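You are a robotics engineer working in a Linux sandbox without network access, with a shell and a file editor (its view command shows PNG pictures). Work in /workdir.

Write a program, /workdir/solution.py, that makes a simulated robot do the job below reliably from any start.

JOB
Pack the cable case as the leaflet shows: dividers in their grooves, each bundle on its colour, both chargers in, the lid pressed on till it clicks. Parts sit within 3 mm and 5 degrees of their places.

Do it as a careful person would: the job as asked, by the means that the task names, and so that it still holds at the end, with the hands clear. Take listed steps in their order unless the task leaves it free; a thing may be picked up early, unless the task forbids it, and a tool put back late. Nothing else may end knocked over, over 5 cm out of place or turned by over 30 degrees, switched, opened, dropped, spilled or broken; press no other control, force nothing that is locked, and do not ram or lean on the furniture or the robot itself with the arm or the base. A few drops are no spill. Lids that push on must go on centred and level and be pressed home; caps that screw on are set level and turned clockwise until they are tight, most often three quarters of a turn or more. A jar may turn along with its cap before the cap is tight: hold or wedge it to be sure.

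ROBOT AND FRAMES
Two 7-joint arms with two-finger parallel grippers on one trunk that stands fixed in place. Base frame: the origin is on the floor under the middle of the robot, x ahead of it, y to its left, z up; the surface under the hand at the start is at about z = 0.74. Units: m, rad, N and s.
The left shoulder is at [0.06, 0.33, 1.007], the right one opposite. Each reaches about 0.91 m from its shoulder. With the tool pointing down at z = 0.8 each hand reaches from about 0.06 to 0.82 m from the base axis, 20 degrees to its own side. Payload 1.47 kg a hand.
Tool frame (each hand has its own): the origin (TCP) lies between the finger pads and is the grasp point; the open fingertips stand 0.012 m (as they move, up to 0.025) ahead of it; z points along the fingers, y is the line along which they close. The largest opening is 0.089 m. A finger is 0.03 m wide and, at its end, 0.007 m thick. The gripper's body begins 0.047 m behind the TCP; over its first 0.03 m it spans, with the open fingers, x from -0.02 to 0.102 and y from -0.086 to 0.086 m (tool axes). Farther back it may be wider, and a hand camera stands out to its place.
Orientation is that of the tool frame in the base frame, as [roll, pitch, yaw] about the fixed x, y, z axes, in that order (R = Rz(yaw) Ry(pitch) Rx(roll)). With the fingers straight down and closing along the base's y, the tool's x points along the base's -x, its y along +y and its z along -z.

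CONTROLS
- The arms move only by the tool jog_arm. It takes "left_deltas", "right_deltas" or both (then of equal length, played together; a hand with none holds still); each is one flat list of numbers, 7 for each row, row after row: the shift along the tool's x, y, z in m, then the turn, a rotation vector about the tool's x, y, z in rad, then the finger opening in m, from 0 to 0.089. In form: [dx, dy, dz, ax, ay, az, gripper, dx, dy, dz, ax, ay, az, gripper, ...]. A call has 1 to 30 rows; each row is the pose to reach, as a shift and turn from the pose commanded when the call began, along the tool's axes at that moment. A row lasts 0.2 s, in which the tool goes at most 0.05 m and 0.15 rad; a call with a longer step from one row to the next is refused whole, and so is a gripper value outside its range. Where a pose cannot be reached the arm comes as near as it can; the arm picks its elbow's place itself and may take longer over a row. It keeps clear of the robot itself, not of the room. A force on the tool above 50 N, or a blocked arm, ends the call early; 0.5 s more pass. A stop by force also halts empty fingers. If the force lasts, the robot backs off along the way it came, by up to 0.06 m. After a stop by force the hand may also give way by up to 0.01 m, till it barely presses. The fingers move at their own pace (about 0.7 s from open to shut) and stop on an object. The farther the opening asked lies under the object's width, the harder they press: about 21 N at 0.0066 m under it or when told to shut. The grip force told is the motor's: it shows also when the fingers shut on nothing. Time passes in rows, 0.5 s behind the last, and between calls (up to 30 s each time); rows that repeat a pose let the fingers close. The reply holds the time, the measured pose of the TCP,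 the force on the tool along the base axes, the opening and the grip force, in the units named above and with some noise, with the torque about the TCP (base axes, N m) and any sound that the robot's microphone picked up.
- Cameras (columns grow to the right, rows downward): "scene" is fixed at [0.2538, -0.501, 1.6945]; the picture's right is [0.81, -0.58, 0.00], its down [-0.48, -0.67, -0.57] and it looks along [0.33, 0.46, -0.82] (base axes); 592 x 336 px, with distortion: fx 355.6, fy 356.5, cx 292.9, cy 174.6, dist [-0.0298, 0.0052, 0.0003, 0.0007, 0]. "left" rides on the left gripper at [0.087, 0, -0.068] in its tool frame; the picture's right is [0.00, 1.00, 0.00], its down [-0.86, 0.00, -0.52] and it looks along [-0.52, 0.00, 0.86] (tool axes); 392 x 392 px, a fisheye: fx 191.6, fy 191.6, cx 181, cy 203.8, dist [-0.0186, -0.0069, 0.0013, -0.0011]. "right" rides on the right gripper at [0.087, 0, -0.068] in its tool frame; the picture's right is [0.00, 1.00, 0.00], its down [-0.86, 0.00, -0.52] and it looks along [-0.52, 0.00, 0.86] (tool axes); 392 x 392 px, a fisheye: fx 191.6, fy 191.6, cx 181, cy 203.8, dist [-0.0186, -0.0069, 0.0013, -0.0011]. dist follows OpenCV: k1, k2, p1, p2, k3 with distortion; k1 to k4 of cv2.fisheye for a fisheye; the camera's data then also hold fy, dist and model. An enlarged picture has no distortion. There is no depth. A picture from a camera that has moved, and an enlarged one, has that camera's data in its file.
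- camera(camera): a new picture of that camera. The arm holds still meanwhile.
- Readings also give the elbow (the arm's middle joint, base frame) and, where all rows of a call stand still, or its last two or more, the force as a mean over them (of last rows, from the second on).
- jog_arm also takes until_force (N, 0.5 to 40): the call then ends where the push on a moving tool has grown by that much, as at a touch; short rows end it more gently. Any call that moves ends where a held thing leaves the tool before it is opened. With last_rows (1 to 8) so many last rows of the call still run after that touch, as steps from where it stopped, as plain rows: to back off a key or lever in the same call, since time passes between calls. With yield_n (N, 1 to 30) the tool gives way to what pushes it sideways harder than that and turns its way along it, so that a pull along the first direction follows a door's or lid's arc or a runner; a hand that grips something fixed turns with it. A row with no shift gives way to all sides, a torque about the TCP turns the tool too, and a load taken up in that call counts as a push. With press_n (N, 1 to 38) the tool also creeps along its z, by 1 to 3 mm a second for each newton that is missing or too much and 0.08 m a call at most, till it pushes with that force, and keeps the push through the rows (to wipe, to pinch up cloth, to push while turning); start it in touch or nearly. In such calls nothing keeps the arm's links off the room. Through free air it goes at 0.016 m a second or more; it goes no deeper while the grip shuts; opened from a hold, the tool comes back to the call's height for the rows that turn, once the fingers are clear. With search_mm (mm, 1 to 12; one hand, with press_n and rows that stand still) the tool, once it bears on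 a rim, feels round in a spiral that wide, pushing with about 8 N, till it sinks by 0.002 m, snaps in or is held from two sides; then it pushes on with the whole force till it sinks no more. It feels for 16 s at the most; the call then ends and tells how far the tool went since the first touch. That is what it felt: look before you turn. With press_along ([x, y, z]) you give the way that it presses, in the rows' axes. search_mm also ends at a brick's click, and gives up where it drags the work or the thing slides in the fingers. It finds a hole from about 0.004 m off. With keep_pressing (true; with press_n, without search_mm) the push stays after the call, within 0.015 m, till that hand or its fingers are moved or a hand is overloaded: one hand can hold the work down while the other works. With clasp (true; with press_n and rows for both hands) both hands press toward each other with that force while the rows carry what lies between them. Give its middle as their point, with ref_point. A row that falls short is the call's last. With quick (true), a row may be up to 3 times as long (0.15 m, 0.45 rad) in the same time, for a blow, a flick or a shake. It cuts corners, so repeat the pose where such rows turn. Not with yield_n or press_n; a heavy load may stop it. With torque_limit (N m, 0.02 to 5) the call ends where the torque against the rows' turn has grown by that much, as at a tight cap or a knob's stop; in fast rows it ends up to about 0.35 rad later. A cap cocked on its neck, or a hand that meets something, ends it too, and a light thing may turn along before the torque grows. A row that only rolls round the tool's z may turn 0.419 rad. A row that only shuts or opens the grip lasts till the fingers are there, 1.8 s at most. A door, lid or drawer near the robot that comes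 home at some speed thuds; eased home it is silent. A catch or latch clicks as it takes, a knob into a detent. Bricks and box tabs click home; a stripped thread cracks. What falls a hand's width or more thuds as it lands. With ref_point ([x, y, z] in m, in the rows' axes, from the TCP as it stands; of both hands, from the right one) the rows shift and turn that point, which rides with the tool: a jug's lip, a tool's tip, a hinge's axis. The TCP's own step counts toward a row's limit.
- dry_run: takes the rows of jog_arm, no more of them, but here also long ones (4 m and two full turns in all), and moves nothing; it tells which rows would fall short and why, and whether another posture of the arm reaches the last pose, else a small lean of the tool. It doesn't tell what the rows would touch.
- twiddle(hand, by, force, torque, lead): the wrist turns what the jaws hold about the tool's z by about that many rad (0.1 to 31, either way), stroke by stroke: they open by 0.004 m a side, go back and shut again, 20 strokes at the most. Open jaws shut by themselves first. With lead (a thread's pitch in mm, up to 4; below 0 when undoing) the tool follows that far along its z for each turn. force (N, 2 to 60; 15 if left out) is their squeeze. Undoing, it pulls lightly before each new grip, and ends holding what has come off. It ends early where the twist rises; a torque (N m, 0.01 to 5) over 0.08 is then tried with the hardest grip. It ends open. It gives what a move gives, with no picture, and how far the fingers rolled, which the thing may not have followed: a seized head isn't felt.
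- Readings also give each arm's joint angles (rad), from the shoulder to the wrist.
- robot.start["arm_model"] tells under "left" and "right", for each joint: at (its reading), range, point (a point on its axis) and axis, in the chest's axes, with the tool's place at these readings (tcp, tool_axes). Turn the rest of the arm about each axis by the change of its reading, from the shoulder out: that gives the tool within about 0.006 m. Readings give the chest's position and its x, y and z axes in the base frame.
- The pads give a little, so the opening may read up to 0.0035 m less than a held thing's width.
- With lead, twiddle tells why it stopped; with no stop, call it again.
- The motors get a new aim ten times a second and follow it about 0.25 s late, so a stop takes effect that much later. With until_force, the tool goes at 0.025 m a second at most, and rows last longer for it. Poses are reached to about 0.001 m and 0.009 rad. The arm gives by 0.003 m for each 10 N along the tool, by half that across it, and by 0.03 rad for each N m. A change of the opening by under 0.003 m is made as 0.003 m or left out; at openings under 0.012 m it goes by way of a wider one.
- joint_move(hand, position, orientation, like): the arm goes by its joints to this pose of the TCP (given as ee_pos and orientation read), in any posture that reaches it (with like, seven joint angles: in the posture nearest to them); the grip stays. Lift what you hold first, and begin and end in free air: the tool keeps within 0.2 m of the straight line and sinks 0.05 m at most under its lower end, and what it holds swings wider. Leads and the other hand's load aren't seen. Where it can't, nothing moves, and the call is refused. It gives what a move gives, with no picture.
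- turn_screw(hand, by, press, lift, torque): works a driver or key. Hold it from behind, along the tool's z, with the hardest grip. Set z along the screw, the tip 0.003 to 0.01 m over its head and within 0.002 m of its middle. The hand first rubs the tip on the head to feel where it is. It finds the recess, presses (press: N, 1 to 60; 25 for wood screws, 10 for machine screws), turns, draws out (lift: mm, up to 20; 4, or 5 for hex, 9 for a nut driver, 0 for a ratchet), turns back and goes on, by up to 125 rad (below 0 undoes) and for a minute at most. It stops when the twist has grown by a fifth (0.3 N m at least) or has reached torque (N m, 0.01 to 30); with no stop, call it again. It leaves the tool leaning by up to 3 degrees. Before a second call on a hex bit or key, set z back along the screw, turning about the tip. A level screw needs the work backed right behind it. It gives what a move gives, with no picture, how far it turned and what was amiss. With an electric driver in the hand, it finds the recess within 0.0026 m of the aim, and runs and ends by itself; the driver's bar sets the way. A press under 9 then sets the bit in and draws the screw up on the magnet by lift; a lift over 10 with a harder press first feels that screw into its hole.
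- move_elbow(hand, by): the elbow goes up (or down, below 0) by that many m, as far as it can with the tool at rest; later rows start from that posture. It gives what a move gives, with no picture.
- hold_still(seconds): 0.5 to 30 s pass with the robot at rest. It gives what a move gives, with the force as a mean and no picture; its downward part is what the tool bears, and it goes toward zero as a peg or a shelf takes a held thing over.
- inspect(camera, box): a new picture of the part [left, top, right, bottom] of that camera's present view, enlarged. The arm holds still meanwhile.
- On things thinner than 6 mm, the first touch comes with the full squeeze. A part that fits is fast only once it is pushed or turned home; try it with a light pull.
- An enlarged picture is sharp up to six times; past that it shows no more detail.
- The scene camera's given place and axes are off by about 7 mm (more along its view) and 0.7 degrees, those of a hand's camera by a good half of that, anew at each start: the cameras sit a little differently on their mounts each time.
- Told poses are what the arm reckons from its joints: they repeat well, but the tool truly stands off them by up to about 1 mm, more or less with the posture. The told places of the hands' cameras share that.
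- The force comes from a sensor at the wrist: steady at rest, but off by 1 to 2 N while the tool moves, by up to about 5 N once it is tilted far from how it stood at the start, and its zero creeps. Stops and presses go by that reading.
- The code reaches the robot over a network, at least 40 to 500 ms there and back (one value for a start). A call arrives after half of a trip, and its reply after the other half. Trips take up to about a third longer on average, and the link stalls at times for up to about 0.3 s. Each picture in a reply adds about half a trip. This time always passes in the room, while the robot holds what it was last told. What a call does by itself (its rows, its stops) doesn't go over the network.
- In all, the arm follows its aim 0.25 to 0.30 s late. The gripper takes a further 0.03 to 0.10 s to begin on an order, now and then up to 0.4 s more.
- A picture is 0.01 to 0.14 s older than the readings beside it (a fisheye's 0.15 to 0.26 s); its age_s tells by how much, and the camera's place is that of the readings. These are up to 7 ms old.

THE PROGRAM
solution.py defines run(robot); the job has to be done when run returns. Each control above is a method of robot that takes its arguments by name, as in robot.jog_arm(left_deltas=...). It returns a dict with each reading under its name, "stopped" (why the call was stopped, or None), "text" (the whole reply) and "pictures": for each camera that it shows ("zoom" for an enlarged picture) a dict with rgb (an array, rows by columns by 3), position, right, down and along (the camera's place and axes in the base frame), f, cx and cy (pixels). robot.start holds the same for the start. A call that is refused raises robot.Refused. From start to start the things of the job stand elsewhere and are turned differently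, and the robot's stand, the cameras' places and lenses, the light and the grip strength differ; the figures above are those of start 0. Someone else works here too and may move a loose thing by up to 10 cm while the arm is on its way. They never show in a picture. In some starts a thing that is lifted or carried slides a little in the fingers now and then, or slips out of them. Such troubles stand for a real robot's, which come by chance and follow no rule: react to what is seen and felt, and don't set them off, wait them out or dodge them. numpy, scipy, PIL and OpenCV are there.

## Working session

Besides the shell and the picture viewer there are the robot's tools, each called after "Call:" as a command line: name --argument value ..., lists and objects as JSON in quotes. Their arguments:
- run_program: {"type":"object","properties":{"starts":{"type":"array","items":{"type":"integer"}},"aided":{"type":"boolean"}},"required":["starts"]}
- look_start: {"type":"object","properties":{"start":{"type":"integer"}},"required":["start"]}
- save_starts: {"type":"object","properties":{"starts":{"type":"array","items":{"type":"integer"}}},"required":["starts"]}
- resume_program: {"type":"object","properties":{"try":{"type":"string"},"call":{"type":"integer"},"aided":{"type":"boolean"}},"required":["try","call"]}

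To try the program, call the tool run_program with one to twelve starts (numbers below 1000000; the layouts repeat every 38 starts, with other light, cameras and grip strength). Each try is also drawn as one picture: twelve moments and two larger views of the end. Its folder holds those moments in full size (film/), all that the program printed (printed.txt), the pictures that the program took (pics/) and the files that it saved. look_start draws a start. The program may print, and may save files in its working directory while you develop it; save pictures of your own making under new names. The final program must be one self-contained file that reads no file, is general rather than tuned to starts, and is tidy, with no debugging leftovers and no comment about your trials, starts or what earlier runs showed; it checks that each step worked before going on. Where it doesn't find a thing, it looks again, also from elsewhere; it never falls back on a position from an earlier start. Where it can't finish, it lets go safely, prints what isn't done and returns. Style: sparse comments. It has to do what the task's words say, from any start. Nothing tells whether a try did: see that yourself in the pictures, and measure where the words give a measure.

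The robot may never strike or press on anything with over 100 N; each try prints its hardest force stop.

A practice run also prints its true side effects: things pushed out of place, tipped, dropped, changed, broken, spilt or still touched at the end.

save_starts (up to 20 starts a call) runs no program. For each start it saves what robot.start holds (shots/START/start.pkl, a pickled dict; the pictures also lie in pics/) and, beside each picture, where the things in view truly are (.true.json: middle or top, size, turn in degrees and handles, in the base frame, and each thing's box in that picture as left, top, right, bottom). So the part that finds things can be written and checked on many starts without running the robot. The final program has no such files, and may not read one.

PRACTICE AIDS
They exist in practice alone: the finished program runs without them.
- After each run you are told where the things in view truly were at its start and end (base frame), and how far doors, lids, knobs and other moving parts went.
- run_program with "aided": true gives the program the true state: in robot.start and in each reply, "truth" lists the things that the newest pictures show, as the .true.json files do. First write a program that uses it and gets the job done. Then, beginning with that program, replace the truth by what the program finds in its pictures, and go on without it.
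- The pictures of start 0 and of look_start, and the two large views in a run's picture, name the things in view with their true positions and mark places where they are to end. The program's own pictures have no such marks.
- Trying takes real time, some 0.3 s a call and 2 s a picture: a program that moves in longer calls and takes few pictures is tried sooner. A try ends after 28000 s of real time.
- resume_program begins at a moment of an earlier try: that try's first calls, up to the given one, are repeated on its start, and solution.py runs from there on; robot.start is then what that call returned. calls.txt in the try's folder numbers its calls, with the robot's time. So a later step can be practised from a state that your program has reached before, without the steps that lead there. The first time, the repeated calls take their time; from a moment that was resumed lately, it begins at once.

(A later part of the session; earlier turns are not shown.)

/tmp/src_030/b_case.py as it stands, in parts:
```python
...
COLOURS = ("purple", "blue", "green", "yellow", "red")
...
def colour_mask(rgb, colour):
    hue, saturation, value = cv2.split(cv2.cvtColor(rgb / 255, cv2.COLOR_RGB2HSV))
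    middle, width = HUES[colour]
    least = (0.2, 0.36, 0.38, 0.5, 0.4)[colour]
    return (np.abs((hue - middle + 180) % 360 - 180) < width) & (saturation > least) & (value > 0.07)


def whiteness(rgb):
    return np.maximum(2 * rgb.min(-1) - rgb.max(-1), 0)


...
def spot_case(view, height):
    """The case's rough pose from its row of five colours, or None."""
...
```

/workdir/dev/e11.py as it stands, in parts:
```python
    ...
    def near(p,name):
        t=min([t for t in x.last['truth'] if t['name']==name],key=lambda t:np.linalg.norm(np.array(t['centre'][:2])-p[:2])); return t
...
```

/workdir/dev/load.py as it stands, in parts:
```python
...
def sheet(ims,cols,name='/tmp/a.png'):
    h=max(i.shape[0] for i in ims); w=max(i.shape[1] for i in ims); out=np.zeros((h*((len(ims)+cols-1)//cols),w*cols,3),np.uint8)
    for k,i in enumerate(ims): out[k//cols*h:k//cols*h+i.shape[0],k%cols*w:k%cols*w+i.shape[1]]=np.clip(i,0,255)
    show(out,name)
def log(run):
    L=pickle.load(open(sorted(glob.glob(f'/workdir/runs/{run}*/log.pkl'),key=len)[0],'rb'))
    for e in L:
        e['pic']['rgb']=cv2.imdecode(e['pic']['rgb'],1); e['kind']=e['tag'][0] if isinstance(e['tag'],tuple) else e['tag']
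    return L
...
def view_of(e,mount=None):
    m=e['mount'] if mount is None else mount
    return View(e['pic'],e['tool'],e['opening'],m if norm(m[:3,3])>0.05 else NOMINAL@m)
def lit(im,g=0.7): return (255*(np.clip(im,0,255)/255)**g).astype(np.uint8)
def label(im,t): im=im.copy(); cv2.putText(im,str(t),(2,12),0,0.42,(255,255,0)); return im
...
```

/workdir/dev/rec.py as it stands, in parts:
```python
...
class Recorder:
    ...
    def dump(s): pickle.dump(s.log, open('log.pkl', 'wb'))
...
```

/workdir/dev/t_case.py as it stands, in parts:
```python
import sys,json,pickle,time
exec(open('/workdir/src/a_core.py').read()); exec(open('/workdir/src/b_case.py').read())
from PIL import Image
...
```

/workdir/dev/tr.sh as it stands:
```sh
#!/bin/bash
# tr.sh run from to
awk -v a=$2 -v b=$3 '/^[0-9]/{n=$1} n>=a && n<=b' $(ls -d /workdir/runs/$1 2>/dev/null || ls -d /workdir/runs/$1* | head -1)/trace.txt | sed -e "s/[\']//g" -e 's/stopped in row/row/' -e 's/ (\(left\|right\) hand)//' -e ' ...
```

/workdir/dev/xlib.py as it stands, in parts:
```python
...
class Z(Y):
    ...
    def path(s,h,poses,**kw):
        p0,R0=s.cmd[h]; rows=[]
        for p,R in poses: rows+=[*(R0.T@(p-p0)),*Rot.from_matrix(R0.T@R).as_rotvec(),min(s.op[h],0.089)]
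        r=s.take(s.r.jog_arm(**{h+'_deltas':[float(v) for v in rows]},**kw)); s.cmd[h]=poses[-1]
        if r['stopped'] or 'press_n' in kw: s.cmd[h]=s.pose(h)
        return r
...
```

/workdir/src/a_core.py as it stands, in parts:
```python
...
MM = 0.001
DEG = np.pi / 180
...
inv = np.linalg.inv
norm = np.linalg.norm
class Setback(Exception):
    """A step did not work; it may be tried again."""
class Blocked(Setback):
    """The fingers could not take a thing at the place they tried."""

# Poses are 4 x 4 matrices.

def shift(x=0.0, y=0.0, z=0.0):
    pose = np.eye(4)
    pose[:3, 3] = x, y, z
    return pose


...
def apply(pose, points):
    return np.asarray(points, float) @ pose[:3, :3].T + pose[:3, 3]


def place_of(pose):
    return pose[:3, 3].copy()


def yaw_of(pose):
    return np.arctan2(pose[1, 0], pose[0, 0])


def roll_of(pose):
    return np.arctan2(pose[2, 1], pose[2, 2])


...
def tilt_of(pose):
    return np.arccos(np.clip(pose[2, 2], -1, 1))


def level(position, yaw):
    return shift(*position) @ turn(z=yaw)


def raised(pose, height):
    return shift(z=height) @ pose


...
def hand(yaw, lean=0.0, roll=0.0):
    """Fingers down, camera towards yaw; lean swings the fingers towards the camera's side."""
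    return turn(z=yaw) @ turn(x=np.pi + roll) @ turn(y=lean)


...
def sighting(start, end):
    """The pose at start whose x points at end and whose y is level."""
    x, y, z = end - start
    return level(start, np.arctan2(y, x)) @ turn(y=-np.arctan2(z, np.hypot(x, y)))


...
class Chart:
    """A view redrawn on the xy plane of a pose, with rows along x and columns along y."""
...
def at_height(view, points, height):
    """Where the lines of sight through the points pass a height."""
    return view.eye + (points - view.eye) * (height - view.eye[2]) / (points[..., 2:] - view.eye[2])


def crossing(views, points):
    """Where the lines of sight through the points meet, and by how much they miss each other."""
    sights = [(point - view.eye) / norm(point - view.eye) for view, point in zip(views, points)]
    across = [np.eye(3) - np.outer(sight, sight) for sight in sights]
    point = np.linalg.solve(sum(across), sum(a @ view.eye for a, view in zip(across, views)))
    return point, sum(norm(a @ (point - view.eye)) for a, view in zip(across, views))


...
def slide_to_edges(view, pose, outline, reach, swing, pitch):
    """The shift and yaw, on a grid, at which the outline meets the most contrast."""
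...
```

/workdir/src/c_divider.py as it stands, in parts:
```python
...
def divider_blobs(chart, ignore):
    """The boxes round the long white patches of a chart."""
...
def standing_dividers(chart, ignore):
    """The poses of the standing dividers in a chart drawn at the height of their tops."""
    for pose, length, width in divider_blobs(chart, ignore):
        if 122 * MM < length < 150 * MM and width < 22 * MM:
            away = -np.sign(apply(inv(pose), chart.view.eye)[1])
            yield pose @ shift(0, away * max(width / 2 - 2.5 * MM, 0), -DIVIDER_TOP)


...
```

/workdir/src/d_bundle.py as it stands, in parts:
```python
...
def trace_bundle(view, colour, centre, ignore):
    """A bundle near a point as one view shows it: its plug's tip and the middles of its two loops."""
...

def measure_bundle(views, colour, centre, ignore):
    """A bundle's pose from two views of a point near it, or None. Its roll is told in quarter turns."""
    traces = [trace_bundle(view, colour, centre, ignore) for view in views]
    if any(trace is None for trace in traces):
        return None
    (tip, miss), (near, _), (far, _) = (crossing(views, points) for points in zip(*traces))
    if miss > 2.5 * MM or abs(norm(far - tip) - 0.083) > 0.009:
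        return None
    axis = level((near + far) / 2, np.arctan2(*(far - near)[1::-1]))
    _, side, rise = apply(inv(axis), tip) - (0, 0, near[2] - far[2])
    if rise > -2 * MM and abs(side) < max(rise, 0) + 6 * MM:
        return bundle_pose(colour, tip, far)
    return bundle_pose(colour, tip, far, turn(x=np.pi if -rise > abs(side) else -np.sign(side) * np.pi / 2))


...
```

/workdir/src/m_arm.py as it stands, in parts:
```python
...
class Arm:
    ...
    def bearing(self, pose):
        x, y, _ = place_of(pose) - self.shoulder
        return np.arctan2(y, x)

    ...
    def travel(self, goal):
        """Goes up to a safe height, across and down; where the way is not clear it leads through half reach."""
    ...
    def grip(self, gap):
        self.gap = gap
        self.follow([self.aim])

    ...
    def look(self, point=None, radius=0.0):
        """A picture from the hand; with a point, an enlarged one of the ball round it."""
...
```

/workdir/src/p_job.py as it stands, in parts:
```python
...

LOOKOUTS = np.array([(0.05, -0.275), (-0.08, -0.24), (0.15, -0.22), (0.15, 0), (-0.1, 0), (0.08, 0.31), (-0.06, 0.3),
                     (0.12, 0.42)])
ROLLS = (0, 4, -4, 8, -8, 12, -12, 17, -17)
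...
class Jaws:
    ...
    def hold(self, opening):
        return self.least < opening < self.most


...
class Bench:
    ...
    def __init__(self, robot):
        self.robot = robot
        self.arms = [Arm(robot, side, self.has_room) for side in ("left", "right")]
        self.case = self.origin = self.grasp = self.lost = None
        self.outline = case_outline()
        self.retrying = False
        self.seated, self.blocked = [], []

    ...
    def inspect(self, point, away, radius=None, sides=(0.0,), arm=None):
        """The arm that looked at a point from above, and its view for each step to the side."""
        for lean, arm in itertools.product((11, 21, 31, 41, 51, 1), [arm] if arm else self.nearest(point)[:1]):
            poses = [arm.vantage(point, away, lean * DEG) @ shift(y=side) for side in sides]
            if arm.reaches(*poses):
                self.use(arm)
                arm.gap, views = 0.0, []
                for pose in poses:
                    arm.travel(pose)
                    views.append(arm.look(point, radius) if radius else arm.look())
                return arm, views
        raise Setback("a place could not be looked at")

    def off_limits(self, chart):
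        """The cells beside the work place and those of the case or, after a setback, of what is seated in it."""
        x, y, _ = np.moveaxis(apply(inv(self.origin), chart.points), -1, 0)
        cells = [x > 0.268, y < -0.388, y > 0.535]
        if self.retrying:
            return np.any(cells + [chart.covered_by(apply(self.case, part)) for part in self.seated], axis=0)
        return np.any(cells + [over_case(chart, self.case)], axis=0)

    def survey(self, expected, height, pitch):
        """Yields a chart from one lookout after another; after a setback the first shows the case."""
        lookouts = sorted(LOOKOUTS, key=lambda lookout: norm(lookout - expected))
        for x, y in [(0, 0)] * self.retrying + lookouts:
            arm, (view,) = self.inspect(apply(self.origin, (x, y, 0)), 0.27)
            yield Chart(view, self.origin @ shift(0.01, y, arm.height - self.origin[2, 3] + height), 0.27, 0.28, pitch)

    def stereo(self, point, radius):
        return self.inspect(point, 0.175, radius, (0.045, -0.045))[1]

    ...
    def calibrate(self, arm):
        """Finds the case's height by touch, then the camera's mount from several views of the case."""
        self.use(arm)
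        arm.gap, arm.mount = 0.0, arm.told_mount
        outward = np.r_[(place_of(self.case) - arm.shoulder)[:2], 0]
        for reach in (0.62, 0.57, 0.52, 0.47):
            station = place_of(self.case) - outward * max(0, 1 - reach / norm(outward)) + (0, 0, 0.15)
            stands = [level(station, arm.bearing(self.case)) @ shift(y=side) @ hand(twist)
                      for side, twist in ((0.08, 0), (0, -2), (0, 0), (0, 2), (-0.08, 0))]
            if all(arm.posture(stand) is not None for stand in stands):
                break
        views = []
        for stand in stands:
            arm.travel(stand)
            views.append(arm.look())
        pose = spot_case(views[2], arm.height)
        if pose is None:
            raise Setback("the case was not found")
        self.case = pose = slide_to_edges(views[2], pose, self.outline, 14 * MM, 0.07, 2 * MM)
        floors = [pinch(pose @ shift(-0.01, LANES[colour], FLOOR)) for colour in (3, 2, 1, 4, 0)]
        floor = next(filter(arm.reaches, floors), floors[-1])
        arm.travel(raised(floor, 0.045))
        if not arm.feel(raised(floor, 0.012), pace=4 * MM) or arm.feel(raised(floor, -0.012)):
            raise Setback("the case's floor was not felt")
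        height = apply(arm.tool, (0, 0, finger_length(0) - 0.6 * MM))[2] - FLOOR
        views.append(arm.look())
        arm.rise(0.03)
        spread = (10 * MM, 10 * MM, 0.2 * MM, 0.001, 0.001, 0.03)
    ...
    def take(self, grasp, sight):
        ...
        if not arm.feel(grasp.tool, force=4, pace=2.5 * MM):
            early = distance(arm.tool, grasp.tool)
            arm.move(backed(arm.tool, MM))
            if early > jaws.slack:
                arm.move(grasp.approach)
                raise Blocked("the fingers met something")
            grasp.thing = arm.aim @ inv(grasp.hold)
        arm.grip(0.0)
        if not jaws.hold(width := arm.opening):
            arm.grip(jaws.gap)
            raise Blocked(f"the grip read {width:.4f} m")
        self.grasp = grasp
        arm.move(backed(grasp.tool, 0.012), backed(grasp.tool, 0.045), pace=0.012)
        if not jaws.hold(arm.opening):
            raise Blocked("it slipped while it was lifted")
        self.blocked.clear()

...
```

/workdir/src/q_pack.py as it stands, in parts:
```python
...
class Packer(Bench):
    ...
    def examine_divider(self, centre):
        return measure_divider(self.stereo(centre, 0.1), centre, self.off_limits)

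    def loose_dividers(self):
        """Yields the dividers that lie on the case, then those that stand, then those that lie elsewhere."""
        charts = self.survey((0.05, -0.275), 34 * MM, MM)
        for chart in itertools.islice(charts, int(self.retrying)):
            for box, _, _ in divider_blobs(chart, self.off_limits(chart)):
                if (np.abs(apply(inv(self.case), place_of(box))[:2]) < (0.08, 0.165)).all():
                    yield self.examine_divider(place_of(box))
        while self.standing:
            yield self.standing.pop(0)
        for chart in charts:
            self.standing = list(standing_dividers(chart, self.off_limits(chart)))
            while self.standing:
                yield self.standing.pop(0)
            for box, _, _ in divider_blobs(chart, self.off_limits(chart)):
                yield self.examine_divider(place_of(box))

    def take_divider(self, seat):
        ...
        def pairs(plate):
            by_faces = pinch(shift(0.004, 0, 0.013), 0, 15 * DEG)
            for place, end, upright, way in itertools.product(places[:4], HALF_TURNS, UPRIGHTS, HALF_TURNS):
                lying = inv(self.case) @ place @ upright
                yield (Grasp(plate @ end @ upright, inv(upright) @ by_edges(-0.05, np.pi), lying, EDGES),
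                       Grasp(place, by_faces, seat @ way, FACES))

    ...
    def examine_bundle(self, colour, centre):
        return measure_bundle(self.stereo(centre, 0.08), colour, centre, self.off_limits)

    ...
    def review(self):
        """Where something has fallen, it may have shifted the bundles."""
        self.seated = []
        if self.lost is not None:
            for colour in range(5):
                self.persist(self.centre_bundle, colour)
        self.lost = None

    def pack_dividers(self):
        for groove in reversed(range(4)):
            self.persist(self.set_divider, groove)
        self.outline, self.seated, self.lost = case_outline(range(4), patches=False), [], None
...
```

```bash
cd /workdir && dev/tr.sh 037_start28 352 372 | cut -c1-190;  dev/tr.sh 037_start28 420 436 | cut -c1-190 | grep -v "swing"; dev/tr.sh 037_start23 128 186 | cut -c1-190 | grep -v "swing\|move.play.*op0.0 "
```

```text
352 t536.5 take.feel left [ 11.8 426.5 19.9] F[0.0, -0.8, 0.2] el0.40,0.0 op0.0484 g0.1 
353 t537.8 take.grip left [ 11.7 426.5 19.9] F[-0.1, -0.6, 0.1] el0.40,0.0 op0.0295 g27.8 
354 t539.8 move.play left [ 11.5 426. 65.1] F[0.1, -0.5, -0.4] el0.39,-0.0 op0.0295 g28.1 | bundle [-23.5 -1. 13.6] yaw 178.0 tilt 166
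355 t541.2 move.play left [ 11.4 426.3 96.5] F[0.1, -0.5, -0.1] el0.38,-0.0 op0.0295 g27.6 | bundle [-23.3 -0.7 13.1] yaw 178.0 tilt 166
356 t546.1 glide.play left [-123.4 49.8 159.4] F[0.1, -0.6, -0.4] el0.31,0.4 op0.0295 g28.0 | bundle [-23.6 -0.3 13.1] yaw 105.0 tilt 167
357 t548.1 glide.play left [-151.8 -29.8 172.4] F[-0.3, -0.4, -0.5] el0.30,0.5 op0.0295 g28.2 | bundle [-23.9 -0.6 13.4] yaw 90.0 tilt 166
358 t549.2 move.play left [-151.9 -29.7 172.9] F[-0.2, -0.9, -0.4] el0.30,0.5 op0.0295 g28.2 | bundle [-23.8 -0.6 12.9] yaw 90.0 tilt 166
359 t555.1 turn_over.swing left [-160.3 -90.8 142.4] F[0.2, -0.5, -0.5] el0.30,0.0 op0.0295 g27.9 | bundle [-23.9 -0.6 13.3] yaw 3.0 tilt 77
360 t557.6 turn_over.swing right [-100.5 -223.3 141.9] F[0.2, -0.9, 0.0] el-0.35,-0.0 op0.0 g22.5 | bundle [-34.8 -1. 120.1] yaw 3.0 tilt 77
361 t559.0 move.play right [-101.7 -163.8 141.7] F[0.5, -0.8, -0.1] el-0.33,0.1 op0.0476 g0.2 | bundle [-34.5 -1.1 60.5] yaw 3.0 tilt 77
362 t563.1 turn_over.feel right [-101.8 -123.8 142.3] F[0.7, -0.5, 0.2] el-0.32,0.1 op0.0476 g0.0 | bundle [-35. -0.5 20.5] yaw 3.0 tilt 77
363 t564.9 turn_over.grip right [-101.8 -124. 142.5] F[0.2, -0.4, 1.7] el-0.32,0.1 op0.0312 g27.9 | bundle [-35. -0.4 20.6] yaw 3.0 tilt 77
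364 t565.9 turn_over.grip left [-159.5 -91.6 142.3] F[0.1, -0.3, -0.2] el0.29,0.0 op0.048 g0.0 | bundle [-22.2 -0.5 12.5] yaw 3.0 tilt 77
365 t568.7 move.play left [-161.6 8.8 142.4] F[0.1, -0.6, -0.2] el0.33,-0.1 op0.048 g0.0 | bundle [-22.9 -0.2 113. ] yaw 3.0 tilt 77
366 t571.6 turn_over.swing left [-221.2 234.9 231.7] F[0.3, -0.6, 0.2] el0.33,0.0 op0.048 g0.1 | bundle [216.6 112.9 215.5] yaw -1.0 tilt 0
368 t575.7 glide.play right [-131.3 -72.6 161.4] F[0.4, -0.3, 0.6] el-0.29,0.5 op0.0 g21.7 row 16: the held thing left the tool [heard: thud] | bundle [-62. 118. 125.1] yaw -20.0 tilt 64
370 t578.3 move.play left [-221.1 234.7 231.7] F[0.0, -0.3, -0.1] el0.33,0.0 op0.048 g0.0 
371 t579.4 move.play right [-131.3 -72.6 161.4] F[0.1, -0.1, 0.3] el-0.29,0.5 op0.0 g21.9 
372 t581.5 travel.swing right [-211.3 -425.6 231.6] F[0.1, -0.2, 1.3] el-0.33,-0.0 op0.0 g21.3 

421 t626.6 move.play left [-286. -4.6 111.9] F[-0.2, -0.4, 0.2] el0.40,0.0 op0.0 g20.9 
424 t629.0 move.play left [-228.1 64.7 112.4] F[0.0, -0.5, 0.2] el0.38,0.0 op0.0 g19.7 
427 t631.9 move.play left [-221.1 234.9 231.8] F[0.0, -0.4, 0.4] el0.33,0.0 op0.0 g20.7 
429 t636.3 move.play right [-253.1 14.1 79.1] F[0.6, -0.1, 0.9] el-0.19,0.0 op0.0209 g0.1 
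431 t637.5 move.play right [-252.8 14.1 79.3] F[0.2, -0.1, 0.9] el-0.19,0.0 op0.0209 g0.0 
432 t641.5 take.feel right [-252.8 14.2 39.7] F[0.3, 0.3, 0.7] el-0.17,0.0 op0.0209 g0.1 
433 t643.0 take.grip right [-252.8 14.2 39.7] F[0.3, 0.3, 0.7] el-0.17,0.0 op0.0064 g27.4 
434 t644.0 take.grip right [-252.8 14.2 39.7] F[0.6, 0.2, 0.7] el-0.17,0.0 op0.0209 g0.1 
435 t645.0 move.play left [-221. 234.9 232.6] F[-0.1, -0.4, 0.0] el0.33,0.0 op0.0 g20.6 
436 t648.1 move.play right [-253.1 14.2 117.9] F[0.2, -0.2, 0.3] el-0.21,0.0 op0.0209 g0.0 

129 t237.6 move.play right [ 73.3 -290.1 83.8] F[0.0, -0.7, 0.0] el-0.30,-0.0 op0.016 g0.0 
131 t239.1 move.play right [ 74.1 -290.7 84.5] F[0.1, -0.5, 0.1] el-0.30,-0.0 op0.016 g0.1 
132 t243.3 take.feel right [ 73.7 -290.6 43.6] F[0.5, -0.4, 0.2] el-0.30,0.0 op0.016 g0.1 
133 t244.4 take.grip right [ 73.6 -290.7 43.7] F[-0.2, -0.3, 0.2] el-0.30,0.0 op0.0027 g25.0 
145 t264.8 poke.feel left [ -8.1 -35.2 68.5] F[-0.5, 0.2, -0.1] el0.25,0.0 op0.0 g22.7 
146 t267.6 poke.feel left [ -8.6 -34.8 57.4] F[-0.4, 0.2, -0.2] el0.25,-0.0 op0.0 g22.6 
164 t290.4 move.play right [ 73.5 -292. 83.8] F[0.1, -0.2, 0.2] el-0.30,0.0 op0.016 g0.1 
166 t291.9 move.play right [ 73.9 -289.6 83.8] F[0.1, -0.3, 0.2] el-0.30,0.0 op0.016 g0.1 
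167 t296.0 take.feel right [ 74.1 -289.8 44.1] F[0.0, 0.1, 0.4] el-0.30,0.0 op0.016 g0.1 
168 t297.6 take.grip right [ 74.2 -289.8 44.1] F[0.0, 0.1, 0.2] el-0.30,0.0 op0.0027 g25.0 
169 t299.8 move.play right [ 73.5 -289.9 88.8] F[-0.3, -0.2, 0.0] el-0.30,0.0 op0.0027 g24.9 | divider [ 4.8 0.6 21.5] yaw -89.0 tilt 6
170 t301.0 move.play right [ 74.2 -290.3 97.6] F[-0.2, -0.2, 0.2] el-0.30,0.0 op0.0027 g24.1 | divider [ 5.3 -0.1 21.4] yaw -89.0 tilt 6
171 t305.8 glide.play right [ -7.2 -35.5 97.7] F[0.0, -0.6, -0.1] el-0.17,-0.4 op0.0027 g24.8 | divider [ 4. -0.6 21.5] yaw 180.0 tilt 11
172 t307.0 move.play right [ -7.1 -35.7 95.5] F[-0.2, -0.5, 0.0] el-0.17,-0.4 op0.0027 g25.0 | divider [ 3.9 -0.8 21.3] yaw 180.0 tilt 11
175 t309.4 move.play right [ -8. -34.4 85.9] F[0.2, -0.2, 0.1] el-0.17,-0.4 op0.0027 g24.9 | divider [ 3.7 -0.7 21.7] yaw 179.0 tilt 11
176 t311.8 probe.feel right [ -8.4 -34.7 77.4] F[-0.1, -0.4, 0.5] el-0.17,-0.4 op0.0027 g24.7 | divider [ 4.2 -1. 21.3] yaw 179.0 tilt 11 | probe 1
177 t312.8 set_divider.insert_divider right [ -8. -34.8 75.9] F[-0.2, -0.2, 0.5] el-0.17,-0.4 op0.0027 g24.7 | divider [ 3.5 -1.1 21.7] yaw 179.0 tilt 10
178 t314.5 insert_divider.feel right [ -9.5 -34.8 71.3] F[-0.2, 0.3, 0.3] el-0.16,-0.4 op0.0027 g25.2 | divider [ 4. -1.2 20.7] yaw 180.0 tilt 7
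179 t316.2 insert_divider.feel right [ -9.6 -34.5 64.7] F[0.0, -0.5, 0.6] el-0.16,-0.4 op0.0027 g24.7 row 5: TOUCH | divider [ 4. -0.9 21.1] yaw 180.0 tilt 7
180 t318.2 insert_divider.feel right [ -9.4 -34.4 64.4] F[0.0, -0.7, 0.7] el-0.16,-0.4 op0.0027 g25.4 row 6: TOUCH | divider [ 3.8 -0.7 21.7] yaw 180.0 tilt 7
181 t319.4 release.grip right [-10.4 -35.3 64.4] F[0.0, -0.2, 0.3] el-0.16,-0.4 op0.0139 g0.1 | divider [ 0.4 -1.6 29.2] yaw 180.0 tilt 14
182 t321.4 move.play right [-10.3 -34.5 110.2] F[0.0, -0.1, 0.3] el-0.18,-0.4 op0.0139 g0.1 
184 t324.8 poke.feel right [ -7.9 -34.9 82.6] F[-0.2, -0.3, 1.1] el-0.17,-0.5 op0.0 g22.0 row 7: TOUCH 
```

```bash
cd /workdir && python3 - <<'E'
exec(open('/workdir/dev/load.py').read())
L=log('037_start28')
E=[e for e in L if 'examine_bundle' in e['stack'] and e['n']>300]
ims=[]
for a,b in zip(E[::2],E[1::2]):
    V=[view_of(a),view_of(b)]
    cs=[at_height(v,v.eye+v.camera[:3,:3]@np.r_[(np.array(v.rgb.shape[1::-1])/2-v.centre)/v.focal,1],0.76) for v in V]; c=np.mean(cs,0)
    t=min([t for t in a['truth'] if t['name']=='cable bundle'],key=lambda t:norm(c-t['centre']))
    c=np.array(t['centre'])
    for col in range(5):
        p=measure_bundle(V,col,c+(0,0,0.004),lambda ch:np.zeros(ch.x.shape,bool))
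        if p is not None and norm(apply(p,(0,0,0.013))-c)<0.03: break
    print(a['n'],t['centre'],t['yaw'],t['tilt'],col,None if p is None else ((apply(p,(0,0,0.013))-c)*1000,round(yaw_of(p)/DEG),round(roll_of(p)/DEG),round(tilt_of(p)/DEG)))
    if 400<a['n']<700:
      for v in V: ims.append(label(lit(Chart(v,level(c,t['yaw']*DEG),0.07,0.03,0.45*MM).rgb),a['n']))
sheet(ims,10)
E
dev/tr.sh 037_start28 560 640 | cut -c1-190 | grep -v "swing\|move.play.*op0.0 " | head -30
```

```text
301 [0.544, 0.519, 0.752] 178.0 167 1 (array([-0.26, -0.31, -0.39]), 179, -180, 174)
332 [0.548, 0.126, 0.765] 1.0 0 2 (array([0.33, 0.36, 1.58]), 1, 0, 2)
341 [0.544, 0.519, 0.752] 178.0 167 1 (array([ 0.22, -0.28, -2.31]), 179, -180, 174)
389 [0.548, 0.126, 0.765] 1.0 0 2 (array([0.45, 0.28, 2.03]), 1, 0, 2)
407 [0.548, 0.126, 0.765] 1.0 0 2 (array([ 1.37, -0.16,  2.48]), 2, 0, 0)
416 [0.548, 0.126, 0.765] 1.0 0 2 (array([0.36, 0.26, 1.94]), 1, 0, 2)
422 [0.34, 0.086, 0.756] -19.0 62 1 (array([ 2.06,  1.58, -4.09]), -25, 0, 2)
454 [0.548, 0.126, 0.765] 1.0 0 2 (array([0.51, 0.32, 1.89]), 1, 0, 2)
472 [0.548, 0.126, 0.765] 1.0 0 2 (array([ 1.8 , -0.35,  2.76]), 3, 0, 1)
481 [0.548, 0.126, 0.765] 1.0 0 2 (array([0.22, 0.49, 1.26]), 1, 0, 2)
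487 [0.338, 0.081, 0.756] -20.0 62 1 (array([ 2.28,  1.82, -4.39]), -25, 0, 2)
511 [0.397, 0.207, 0.756] 95.0 62 1 (array([-3.26,  1.19, -0.84]), 90, 0, 2)
541 [0.548, 0.126, 0.765] 1.0 0 2 (array([0.5 , 0.54, 1.86]), 1, 0, 2)
556 [0.401, 0.208, 0.756] 96.0 62 1 (array([-3.35,  1.2 , -0.24]), 90, 0, 2)
579 [0.388, 0.086, 0.755] 100.0 100 1 (array([1.36, 1.68, 0.76]), 98, -90, 90)
604 [0.395, 0.267, 0.755] 97.0 100 1 (array([1.57, 1.93, 1.63]), 95, -90, 90)
639 [0.394, 0.087, 0.753] 89.0 0 1 (array([-0.27, -0.07,  1.85]), 89, 0, 2)
679 [0.716, 0.302, 0.761] 0.0 0 0 (array([-0.17, -0.88,  1.31]), 0, 0, 1)

564 t795.0 move.play left [-151.9 120.6 67.1] F[-0.1, -0.2, 0.4] el0.32,0.1 op0.0379 g0.0 
566 t796.2 move.play left [-151.7 120.6 67.4] F[-0.1, -0.5, 0.5] el0.32,0.1 op0.0379 g0.0 
567 t800.0 take.feel left [-151. 120.3 27.5] F[-0.2, -0.8, 0.6] el0.31,0.1 op0.0379 g0.0 
568 t801.1 take.grip left [-149.8 119.9 30.1] F[0.0, -0.5, 6.0] el0.31,0.1 op0.0204 g27.6 
569 t803.1 move.play left [-151.4 120.5 72.6] F[-0.2, -0.4, 0.3] el0.32,0.1 op0.0204 g27.7 | bundle [-6.6 1.1 22.4] yaw 102.0 tilt 76
570 t804.3 move.play left [-151.5 120.2 95.6] F[-0.1, -0.6, 0.3] el0.33,0.1 op0.0204 g28.0 | bundle [-6.3 1.2 22.5] yaw 102.0 tilt 76
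571 t806.6 glide.play left [-152.5 0.3 95.4] F[0.1, -0.7, 0.1] el0.30,0.2 op0.0204 g28.6 | bundle [-6.4 0.8 22.5] yaw 101.0 tilt 76
572 t808.2 move.play left [-152.5 0.4 48.8] F[-0.5, -0.6, 0.2] el0.29,0.2 op0.0204 g28.3 | bundle [-6.5 0.7 21.9] yaw 101.0 tilt 76
573 t811.6 put_down.feel left [-152.5 0.5 31.4] F[-0.1, -0.7, 0.8] el0.28,0.2 op0.0204 g28.3 row 14: TOUCH | bundle [-6.6 0.8 22.5] yaw 101.0 tilt 76
574 t812.6 release.grip left [-152.6 0.6 31.3] F[-0.1, -0.5, 0.4] el0.28,0.2 op0.0379 g0.1 | bundle [-8.7 -7.2 24.4] yaw 100.0 tilt 100
575 t814.4 move.play left [-152.5 0.2 81.6] F[-0.1, -0.4, 0.2] el0.30,0.2 op0.0379 g0.0 
589 t831.7 move.play left [-159.8 -1.4 65.8] F[0.0, -0.7, 0.3] el0.29,0.1 op0.0379 g0.1 
591 t832.9 move.play left [-159.8 -1.4 66.1] F[0.1, -0.7, 0.2] el0.29,0.1 op0.0379 g0.1 
592 t836.9 take.feel left [-159.6 -1.2 26.3] F[-0.1, -0.7, 0.3] el0.27,0.1 op0.0379 g0.2 
593 t838.2 take.grip left [-159.7 -1.2 26.5] F[-0.1, -1.0, 0.9] el0.27,0.1 op0.02 g27.9 
594 t840.2 move.play left [-159.6 -1.7 71.6] F[0.0, -0.5, 0.1] el0.29,0.1 op0.02 g27.9 | bundle [-7. 0.2 19.6] yaw 105.0 tilt 98
595 t841.4 move.play left [-160.2 -1.3 96.1] F[-0.2, -0.6, 0.1] el0.30,0.1 op0.02 g27.6 | bundle [-7.3 -0.3 20.1] yaw 105.0 tilt 98
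596 t844.3 glide.play left [-155.1 180.5 95.6] F[-0.4, -0.7, 0.2] el0.35,-0.2 op0.02 g27.7 | bundle [-6.7 0.1 19.7] yaw 97.0 tilt 98
597 t845.9 move.play left [-155.1 180.4 48.6] F[0.0, -0.5, 0.0] el0.33,-0.2 op0.02 g28.1 | bundle [-6.6 0.1 19.7] yaw 97.0 tilt 97
598 t849.9 put_down.feel left [-154.5 180.3 27.1] F[0.0, -0.6, 0.3] el0.32,-0.2 op0.02 g28.0 row 17: TOUCH | bundle [-6.5 -0.5 20.2] yaw 97.0 tilt 97
599 t851.2 release.grip left [-154.5 180.3 27.1] F[-0.1, -0.4, 0.3] el0.32,-0.2 op0.0379 g0.1 | bundle [-7.5 -0.5 20.2] yaw 97.0 tilt 100
600 t853.0 move.play left [-155.1 180.5 77.2] F[-0.1, -0.3, 0.2] el0.34,-0.2 op0.0379 g0.0 
612 t867.4 move.play left [-158.3 210.8 65.6] F[-0.2, -0.5, 0.4] el0.33,0.0 op0.048 g0.1 
614 t868.5 move.play left [-157.9 210.6 66. ] F[-0.2, -0.9, 0.3] el0.33,0.0 op0.048 g0.1 
615 t872.6 take.feel left [-157.6 210.7 25.2] F[-0.1, -0.6, 0.5] el0.33,0.0 op0.048 g0.0 
616 t873.8 take.grip left [-157.5 210.7 25.2] F[0.0, -0.7, 0.6] el0.33,0.0 op0.0239 g28.3 
617 t875.8 move.play left [-158.3 210.7 70.5] F[-0.1, -0.5, 0.0] el0.33,0.0 op0.0239 g28.0 | bundle [-38. -3.4 18.1] yaw 94.0 tilt 100
618 t877.1 move.play left [-157.7 210.5 95.9] F[-0.2, -0.5, 0.1] el0.33,0.0 op0.0239 g28.2 | bundle [-37.8 -3. 18.5] yaw 94.0 tilt 100
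619 t880.1 glide.play left [-153.1 30.8 172.4] F[-0.1, -0.3, 0.2] el0.32,0.3 op0.0239 g27.7 | bundle [-38. -3.1 18.3] yaw 89.0 tilt 100
```

View /tmp/a.png

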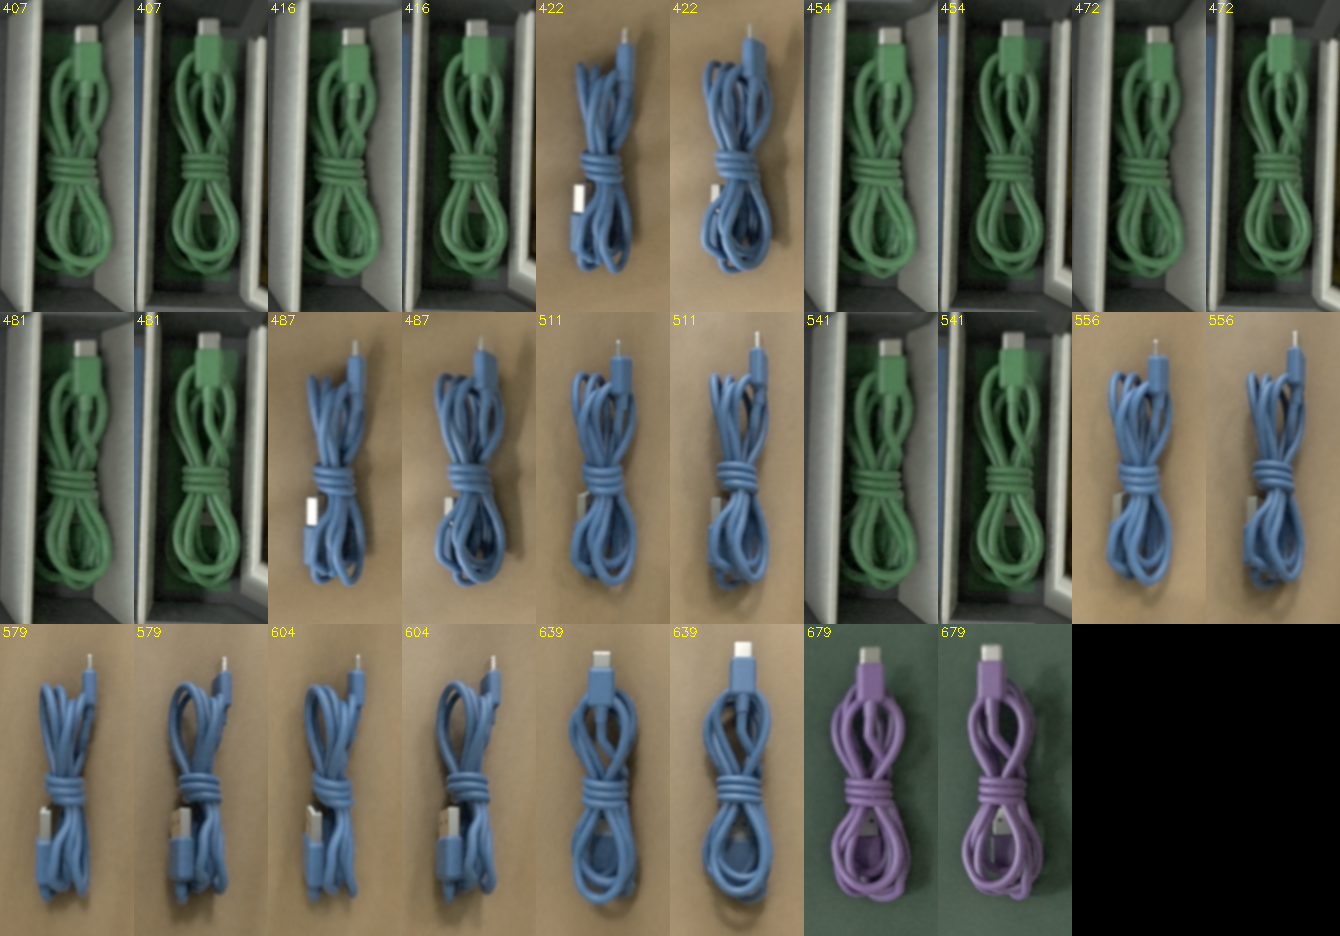

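```bash
cd /workdir && cat > /tmp/t43.py <<'E'
exec(open('/workdir/dev/load.py').read())
out=[]
for run in sorted(os.listdir('runs')):
    if run[:3]<'025' or not os.path.exists(f'runs/{run}/log.pkl'): continue
    E=[e for e in log(run) if ('examine_bundle' in e['stack'] or ('stereo' in e['stack'] and 'take_bundle' in e['stack'])) and e['truth']]; seen=set()
    for a,b in zip(E[::2],E[1::2]):
        V=[view_of(a),view_of(b)]
        c=np.mean([at_height(v,v.eye+v.camera[:3,:3]@np.r_[(np.array(v.rgb.shape[1::-1])/2-v.centre)/v.focal,1],0.76) for v in V],0)
        T=[t for t in a['truth'] if t['name']=='cable bundle']
        if not T: continue
        t=min(T,key=lambda t:norm(c-t['centre'])); c=np.array(t['centre'])
        key=(tuple((c/0.01).round()),t['tilt']//5)
        if key in seen or c[2]>0.7635: continue
        seen.add(key)
        ch=Chart(V[0],level(c,t['yaw']*DEG),0.04,0.01,MM); col=int(np.argmax([colour_mask(ch.rgb,k).mean() for k in range(5)]))
        out.append(dict(run=run,n=a['n'],c=col,t=t,V=V))
pickle.dump(out,open('/tmp/pairs.pkl','wb')); print(len(out))
E
python3 /tmp/t43.py; cat > /tmp/t44.py <<'E'
exec(open('/workdir/dev/load.py').read())
D=pickle.load(open('/tmp/pairs.pkl','rb'))
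none=lambda ch:np.zeros(ch.x.shape,bool)
for col in range(5):
  o=[];lv=[]
  for d in sorted(D,key=lambda d:d['t']['tilt']):
    if d['c']!=col: continue
    V=d['V']; c=np.array(d['t']['centre'])+(0,0,0.003)
    traces=[trace_bundle(v,col,c,none) for v in V]
    if any(t is None for t in traces): o.append(f"t{d['t']['tilt']}:N"); continue
    (tip, miss), (near, _), (far, _) = (crossing(V, points) for points in zip(*traces))
    axis = level((near + far) / 2, np.arctan2(*(far - near)[1::-1]))
    _, side, rise = (apply(inv(axis), tip) - (0, 0, near[2] - far[2]))*1000
    r2=(tip[2]-(near[2]+far[2])/2)*1000
    if d['t']['tilt']<6: lv.append((side,rise,r2))
    else: o.append(f"t{d['t']['tilt']}:{side:.0f}/{rise:.0f}/{r2:.0f}")
  print(COLOURS[col],len(lv),np.mean(lv,0),np.std(lv,0),*o)
E
python3 /tmp/t44.py
```

```text
161
purple 24 [-0.65  8.13  8.3 ] [0.52 0.73 0.8 ] t7:-1/2/1 t8:-1/2/1
blue 29 [1.32 6.93 7.06] [0.43 1.36 1.46] t0:N t62:7/3/8 t62:7/4/8 t62:7/2/4 t100:11/5/0 t100:12/4/1 t167:-3/-15/-2 t167:-3/-14/-3 t167:-3/-14/-3
green 16 [2.48 7.86 8.68] [0.32 2.27 1.04] t6:2/2/3 t6:2/5/8 t7:2/1/-1 t7:1/2/0 t7:2/8/1 t7:3/4/3 t7:3/3/2 t7:3/4/3 t8:2/4/5 t16:0/5/5 t16:-1/7/5 t20:-0/7/9 t20:-0/7/10 t20:-0/7/10 t20:-0/7/10 t22:-2/1/-2 t31:-5/6/0 t31:-5/5/0
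yellow 23 [1.68 7.51 7.32] [0.51 1.69 1.76] t6:3/7/6 t6:2/2/0 t6:2/1/-0 t6:2/1/-0 t8:1/3/-0 t8:1/3/-1 t8:1/0/-2 t8:2/1/-1 t8:2/1/-2 t10:3/7/10 t16:4/2/-2 t28:6/8/5 t28:6/8/6
red 27 [-2.2   8.59  8.4 ] [0.26 1.26 0.75]
```

```bash
cd /workdir && cat > /tmp/t45.py <<'E'
exec(open('/workdir/dev/load.py').read())
D=pickle.load(open('/tmp/pairs.pkl','rb'))
none=lambda ch:np.zeros(ch.x.shape,bool)
def width(view,pose):
    chart=Chart(view,pose,1.5*MM,7*MM,0.2*MM); p=whiteness(chart.rgb).mean(0)
    return (p>(p.max()+max(p[0],p[-1]))/2).sum()*chart.pitch*1000
for col in range(5):
  o=[];lv=[]
  for d in sorted(D,key=lambda d:d['t']['tilt']):
    if d['c']!=col: continue
    V=d['V']; c=np.array(d['t']['centre'])+(0,0,0.003)
    traces=[trace_bundle(v,col,c,none) for v in V]
    if any(t is None for t in traces): print(d['run'],d['n'],d['t']);continue
    (tip, miss), (near, _), (far, _) = (crossing(V, points) for points in zip(*traces))
    w=[width(v,sighting(tip,far)) for v in V]
    if d['t']['tilt']<12: lv.append(max(w))
    else: o.append(f"t{d['t']['tilt']}:{w[0]:.1f}/{w[1]:.1f}")
  print(COLOURS[col],len(lv),np.sort(lv)[[0,1,2,-1]],*o)
E
python3 /tmp/t45.py
```

```text
purple 26 [7.  7.2 7.4 8.6]
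036_start12 204 {'name': 'cable bundle', 'centre': [0.585, 0.337, 0.761], 'size': [0.112, 0.032, 0.026], 'yaw': -4.0, 'tilt': 0, 'foot_top_z': [0.748, 0.774]}
blue 29 [7.  7.  7.2 8.4] t62:2.8/5.0 t62:3.0/4.0 t62:3.0/2.2 t100:3.0/2.0 t100:3.6/2.2 t167:7.4/7.2 t167:7.4/7.0 t167:7.4/6.8
green 25 [7.2 7.2 7.4 8.4] t16:7.6/7.0 t16:7.2/7.4 t20:8.2/7.2 t20:8.2/7.4 t20:8.0/7.4 t20:8.0/7.2 t22:7.2/7.8 t31:7.0/8.2 t31:7.0/8.2
yellow 33 [6.4 7.2 7.4 8.6] t16:7.6/8.0 t28:2.4/2.2 t28:2.4/2.2
red 27 [7.  7.2 7.2 8.6]
```

```bash
cd /workdir && cat > /tmp/t46.py <<'E'
exec(open('/workdir/dev/load.py').read())
D=pickle.load(open('/tmp/pairs.pkl','rb'))
ims=[]
for d in sorted(D,key=lambda d:d['t']['tilt']):
    if d['t']['tilt'] in (28,31,62) or (d['run'],d['n'])==('036_start12',204):
        for v in d['V']: ims.append(label(lit(Chart(v,level(d['t']['centre'],d['t']['yaw']*DEG)@shift(0,0,0.005),0.066,0.025,0.5*MM).rgb),f"{d['t']['tilt']} {d['run'][1:3]}/{d['n']}"))
sheet(ims,8)
E
python3 /tmp/t46.py
```

```text
(no output)
```

View /tmp/a.png

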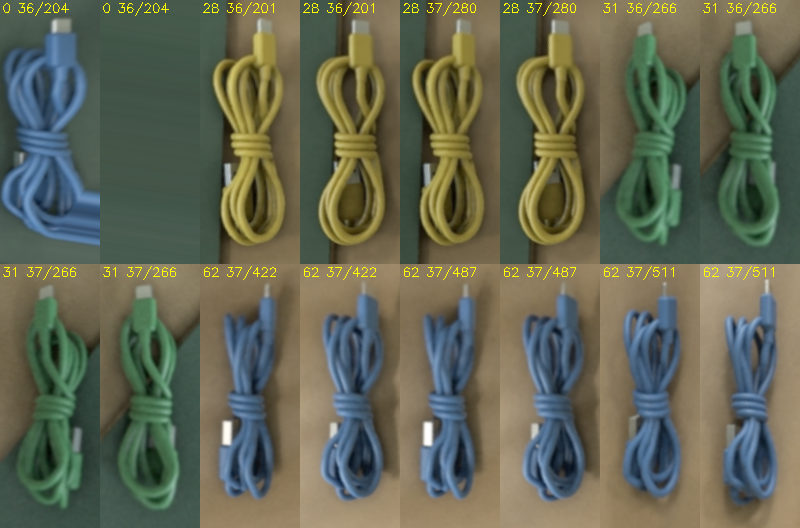

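```bash
cd /workdir && python3 - <<'E'
def sub(f,a,b,n=1):
    s=open(f).read(); assert s.count(a)>=1,(f,a); open(f,'w').write(s.replace(a,b) if n==0 else s.replace(a,b,n))
# calibration stands
s=open('src/p_job.py').read()
i=s.index("        for reach in (0.62, 0.57"); j=s.index("        floors = [pinch")
s=s[:i]+'''        stations = [level(place_of(self.case) - outward * max(0, 1 - reach / norm(outward)) + (0, 0, 0.15),
                          arm.bearing(self.case)) for reach in (0.62, 0.58, 0.54, 0.5)]
        views = []
        for side, twist in ((0.08, 0), (0, -2), (0, 0), (0, 2), (-0.08, 0)):
            stands = [station @ shift(y=side) @ hand(twist) for station in stations]
            arm.travel(next(filter(arm.reaches, stands), stands[-1]))
            views.append(arm.look())
        for view in views[2:] + views[:2]:
            if (pose := spot_case(view, arm.height)) is not None:
                break
        else:
            raise Setback("the case was not found")
        self.case = pose = slide_to_edges(view, pose, self.outline, 14 * MM, 0.07, 2 * MM)
'''+s[j:]
open('src/p_job.py','w').write(s)
sub('src/p_job.py','''LOOKOUTS = np.array([(0.05, -0.275), (-0.08, -0.24), (0.15, -0.22), (0.15, 0), (-0.1, 0), (0.08, 0.31), (-0.06, 0.3),
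                     (0.12, 0.42)])''','''LOOKOUTS = np.array([(0.05, -0.275), (-0.08, -0.24), (0.15, -0.22), (0.15, 0), (-0.13, 0), (0.08, 0.31), (-0.06, 0.3),
                     (0.12, 0.42), (-0.21, -0.17), (-0.21, 0.17)])''')
sub('src/p_job.py','''        cells = [x > 0.268, y < -0.388, y > 0.535]
        if self.retrying:
''','''        cells = [x > 0.268, y < -0.388, y > 0.535]
        if self.retrying and self.is_over_case(chart.pose, 0.045):
''')
sub('src/p_job.py','''    def off_limits(self, chart):''','''    def is_over_case(self, pose, margin):
        return (np.abs(place_of(inv(self.case) @ pose)[:2]) < (0.07 + margin, 0.155 + margin)).all()

    def off_limits(self, chart):''')
sub('src/p_job.py','''        lookouts = sorted(LOOKOUTS, key=lambda lookout: norm(lookout - expected))
        for x, y in [(0, 0)] * self.retrying + lookouts:
            arm, (view,) = self.inspect(apply(self.origin, (x, y, 0)), 0.27)
            yield Chart(view, self.origin @ shift(0.01, y, arm.height - self.origin[2, 3] + height), 0.27, 0.28, pitch)
''','''        if self.lost is not None:
            expected = place_of(inv(self.origin) @ self.lost)[:2]
        lookouts = sorted(LOOKOUTS, key=lambda lookout: norm(lookout - expected))
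        for spot in [self.case] * self.retrying + [self.origin @ shift(x, y) for x, y in lookouts]:
            with suppress(OutOfReach):
                arm, (view,) = self.inspect(place_of(spot), 0.27)
                yield Chart(view, raised(spot, arm.height - spot[2, 3] + height), 0.27, 0.28, pitch)
''')
sub('src/p_job.py','raise Setback("a place could not be looked at")','raise OutOfReach("a place could not be looked at")')
sub('src/a_core.py','''# Poses are''','''class OutOfReach(Setback):
    """No arm can get to a place."""


# Poses are''')
sub('src/p_job.py','''        self.retrying = False
''','''        self.retrying, self.width = False, 0.0
''')
sub('src/p_job.py','''        if not jaws.hold(width := arm.opening):
            arm.grip(jaws.gap)
            raise Blocked(f"the grip read {width:.4f} m")''','''        self.width = arm.opening
        if not jaws.hold(self.width):
            arm.grip(jaws.gap)
            raise Blocked(f"the grip read {self.width:.4f} m")''')
sub('src/p_job.py','tries=7','tries=10')
sub('src/d_bundle.py','def measure_bundle(views, colour, centre, ignore):','def measure_bundle(views, colour, centre, ignore, on_side=False):')
sub('src/d_bundle.py','if rise > -2 * MM and abs(side) < max(rise, 0) + 6 * MM:','if not on_side and rise > -2 * MM and abs(side) < max(rise, 0) + 6 * MM:')
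sub('src/q_pack.py','''        return measure_bundle(self.stereo(centre, 0.08), colour, centre, self.off_limits)''','''        """A last grip that met the plug's flat sides tells that the bundle lies on its side."""
        return measure_bundle(self.stereo(centre, 0.08), colour, centre, self.off_limits, 5 * MM < self.width < 9 * MM)''')
sub('src/q_pack.py','''        charts = self.survey((0.05, -0.275), 34 * MM, MM)
        for chart in itertools.islice(charts, int(self.retrying)):
            for box, _, _ in divider_blobs(chart, self.off_limits(chart)):
                if (np.abs(apply(inv(self.case), place_of(box))[:2]) < (0.08, 0.165)).all():
                    yield self.examine_divider(place_of(box))
        while self.standing:
            yield self.standing.pop(0)
        for chart in charts:
            self.standing = list(standing_dividers(chart, self.off_limits(chart)))
            while self.standing:
                yield self.standing.pop(0)
            for box, _, _ in divider_blobs(chart, self.off_limits(chart)):
                yield self.examine_divider(place_of(box))
''','''        for chart in self.survey((0.05, -0.275), 34 * MM, MM):
            boxes = [box for box, _, _ in divider_blobs(chart, self.off_limits(chart))]
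            for box in boxes:
                if self.is_over_case(box, 0.01):
                    yield self.examine_divider(place_of(box))
            for pose in standing_dividers(chart, self.off_limits(chart)):
                if not self.is_over_case(pose, 0.01):
                    yield pose
''')
E
grep -n "standing" src/*.py
```

```text
src/c_divider.py:31:def standing_dividers(chart, ignore):
src/c_divider.py:32:    """The poses of the standing dividers in a chart drawn at the height of their tops."""
src/c_divider.py:67:    """A standing divider's pose from its top, seen from just above, or None. The end at +x sets its x."""
src/q_pack.py:17:        self.standing = []
src/q_pack.py:40:            for pose in standing_dividers(chart, self.off_limits(chart)):
```

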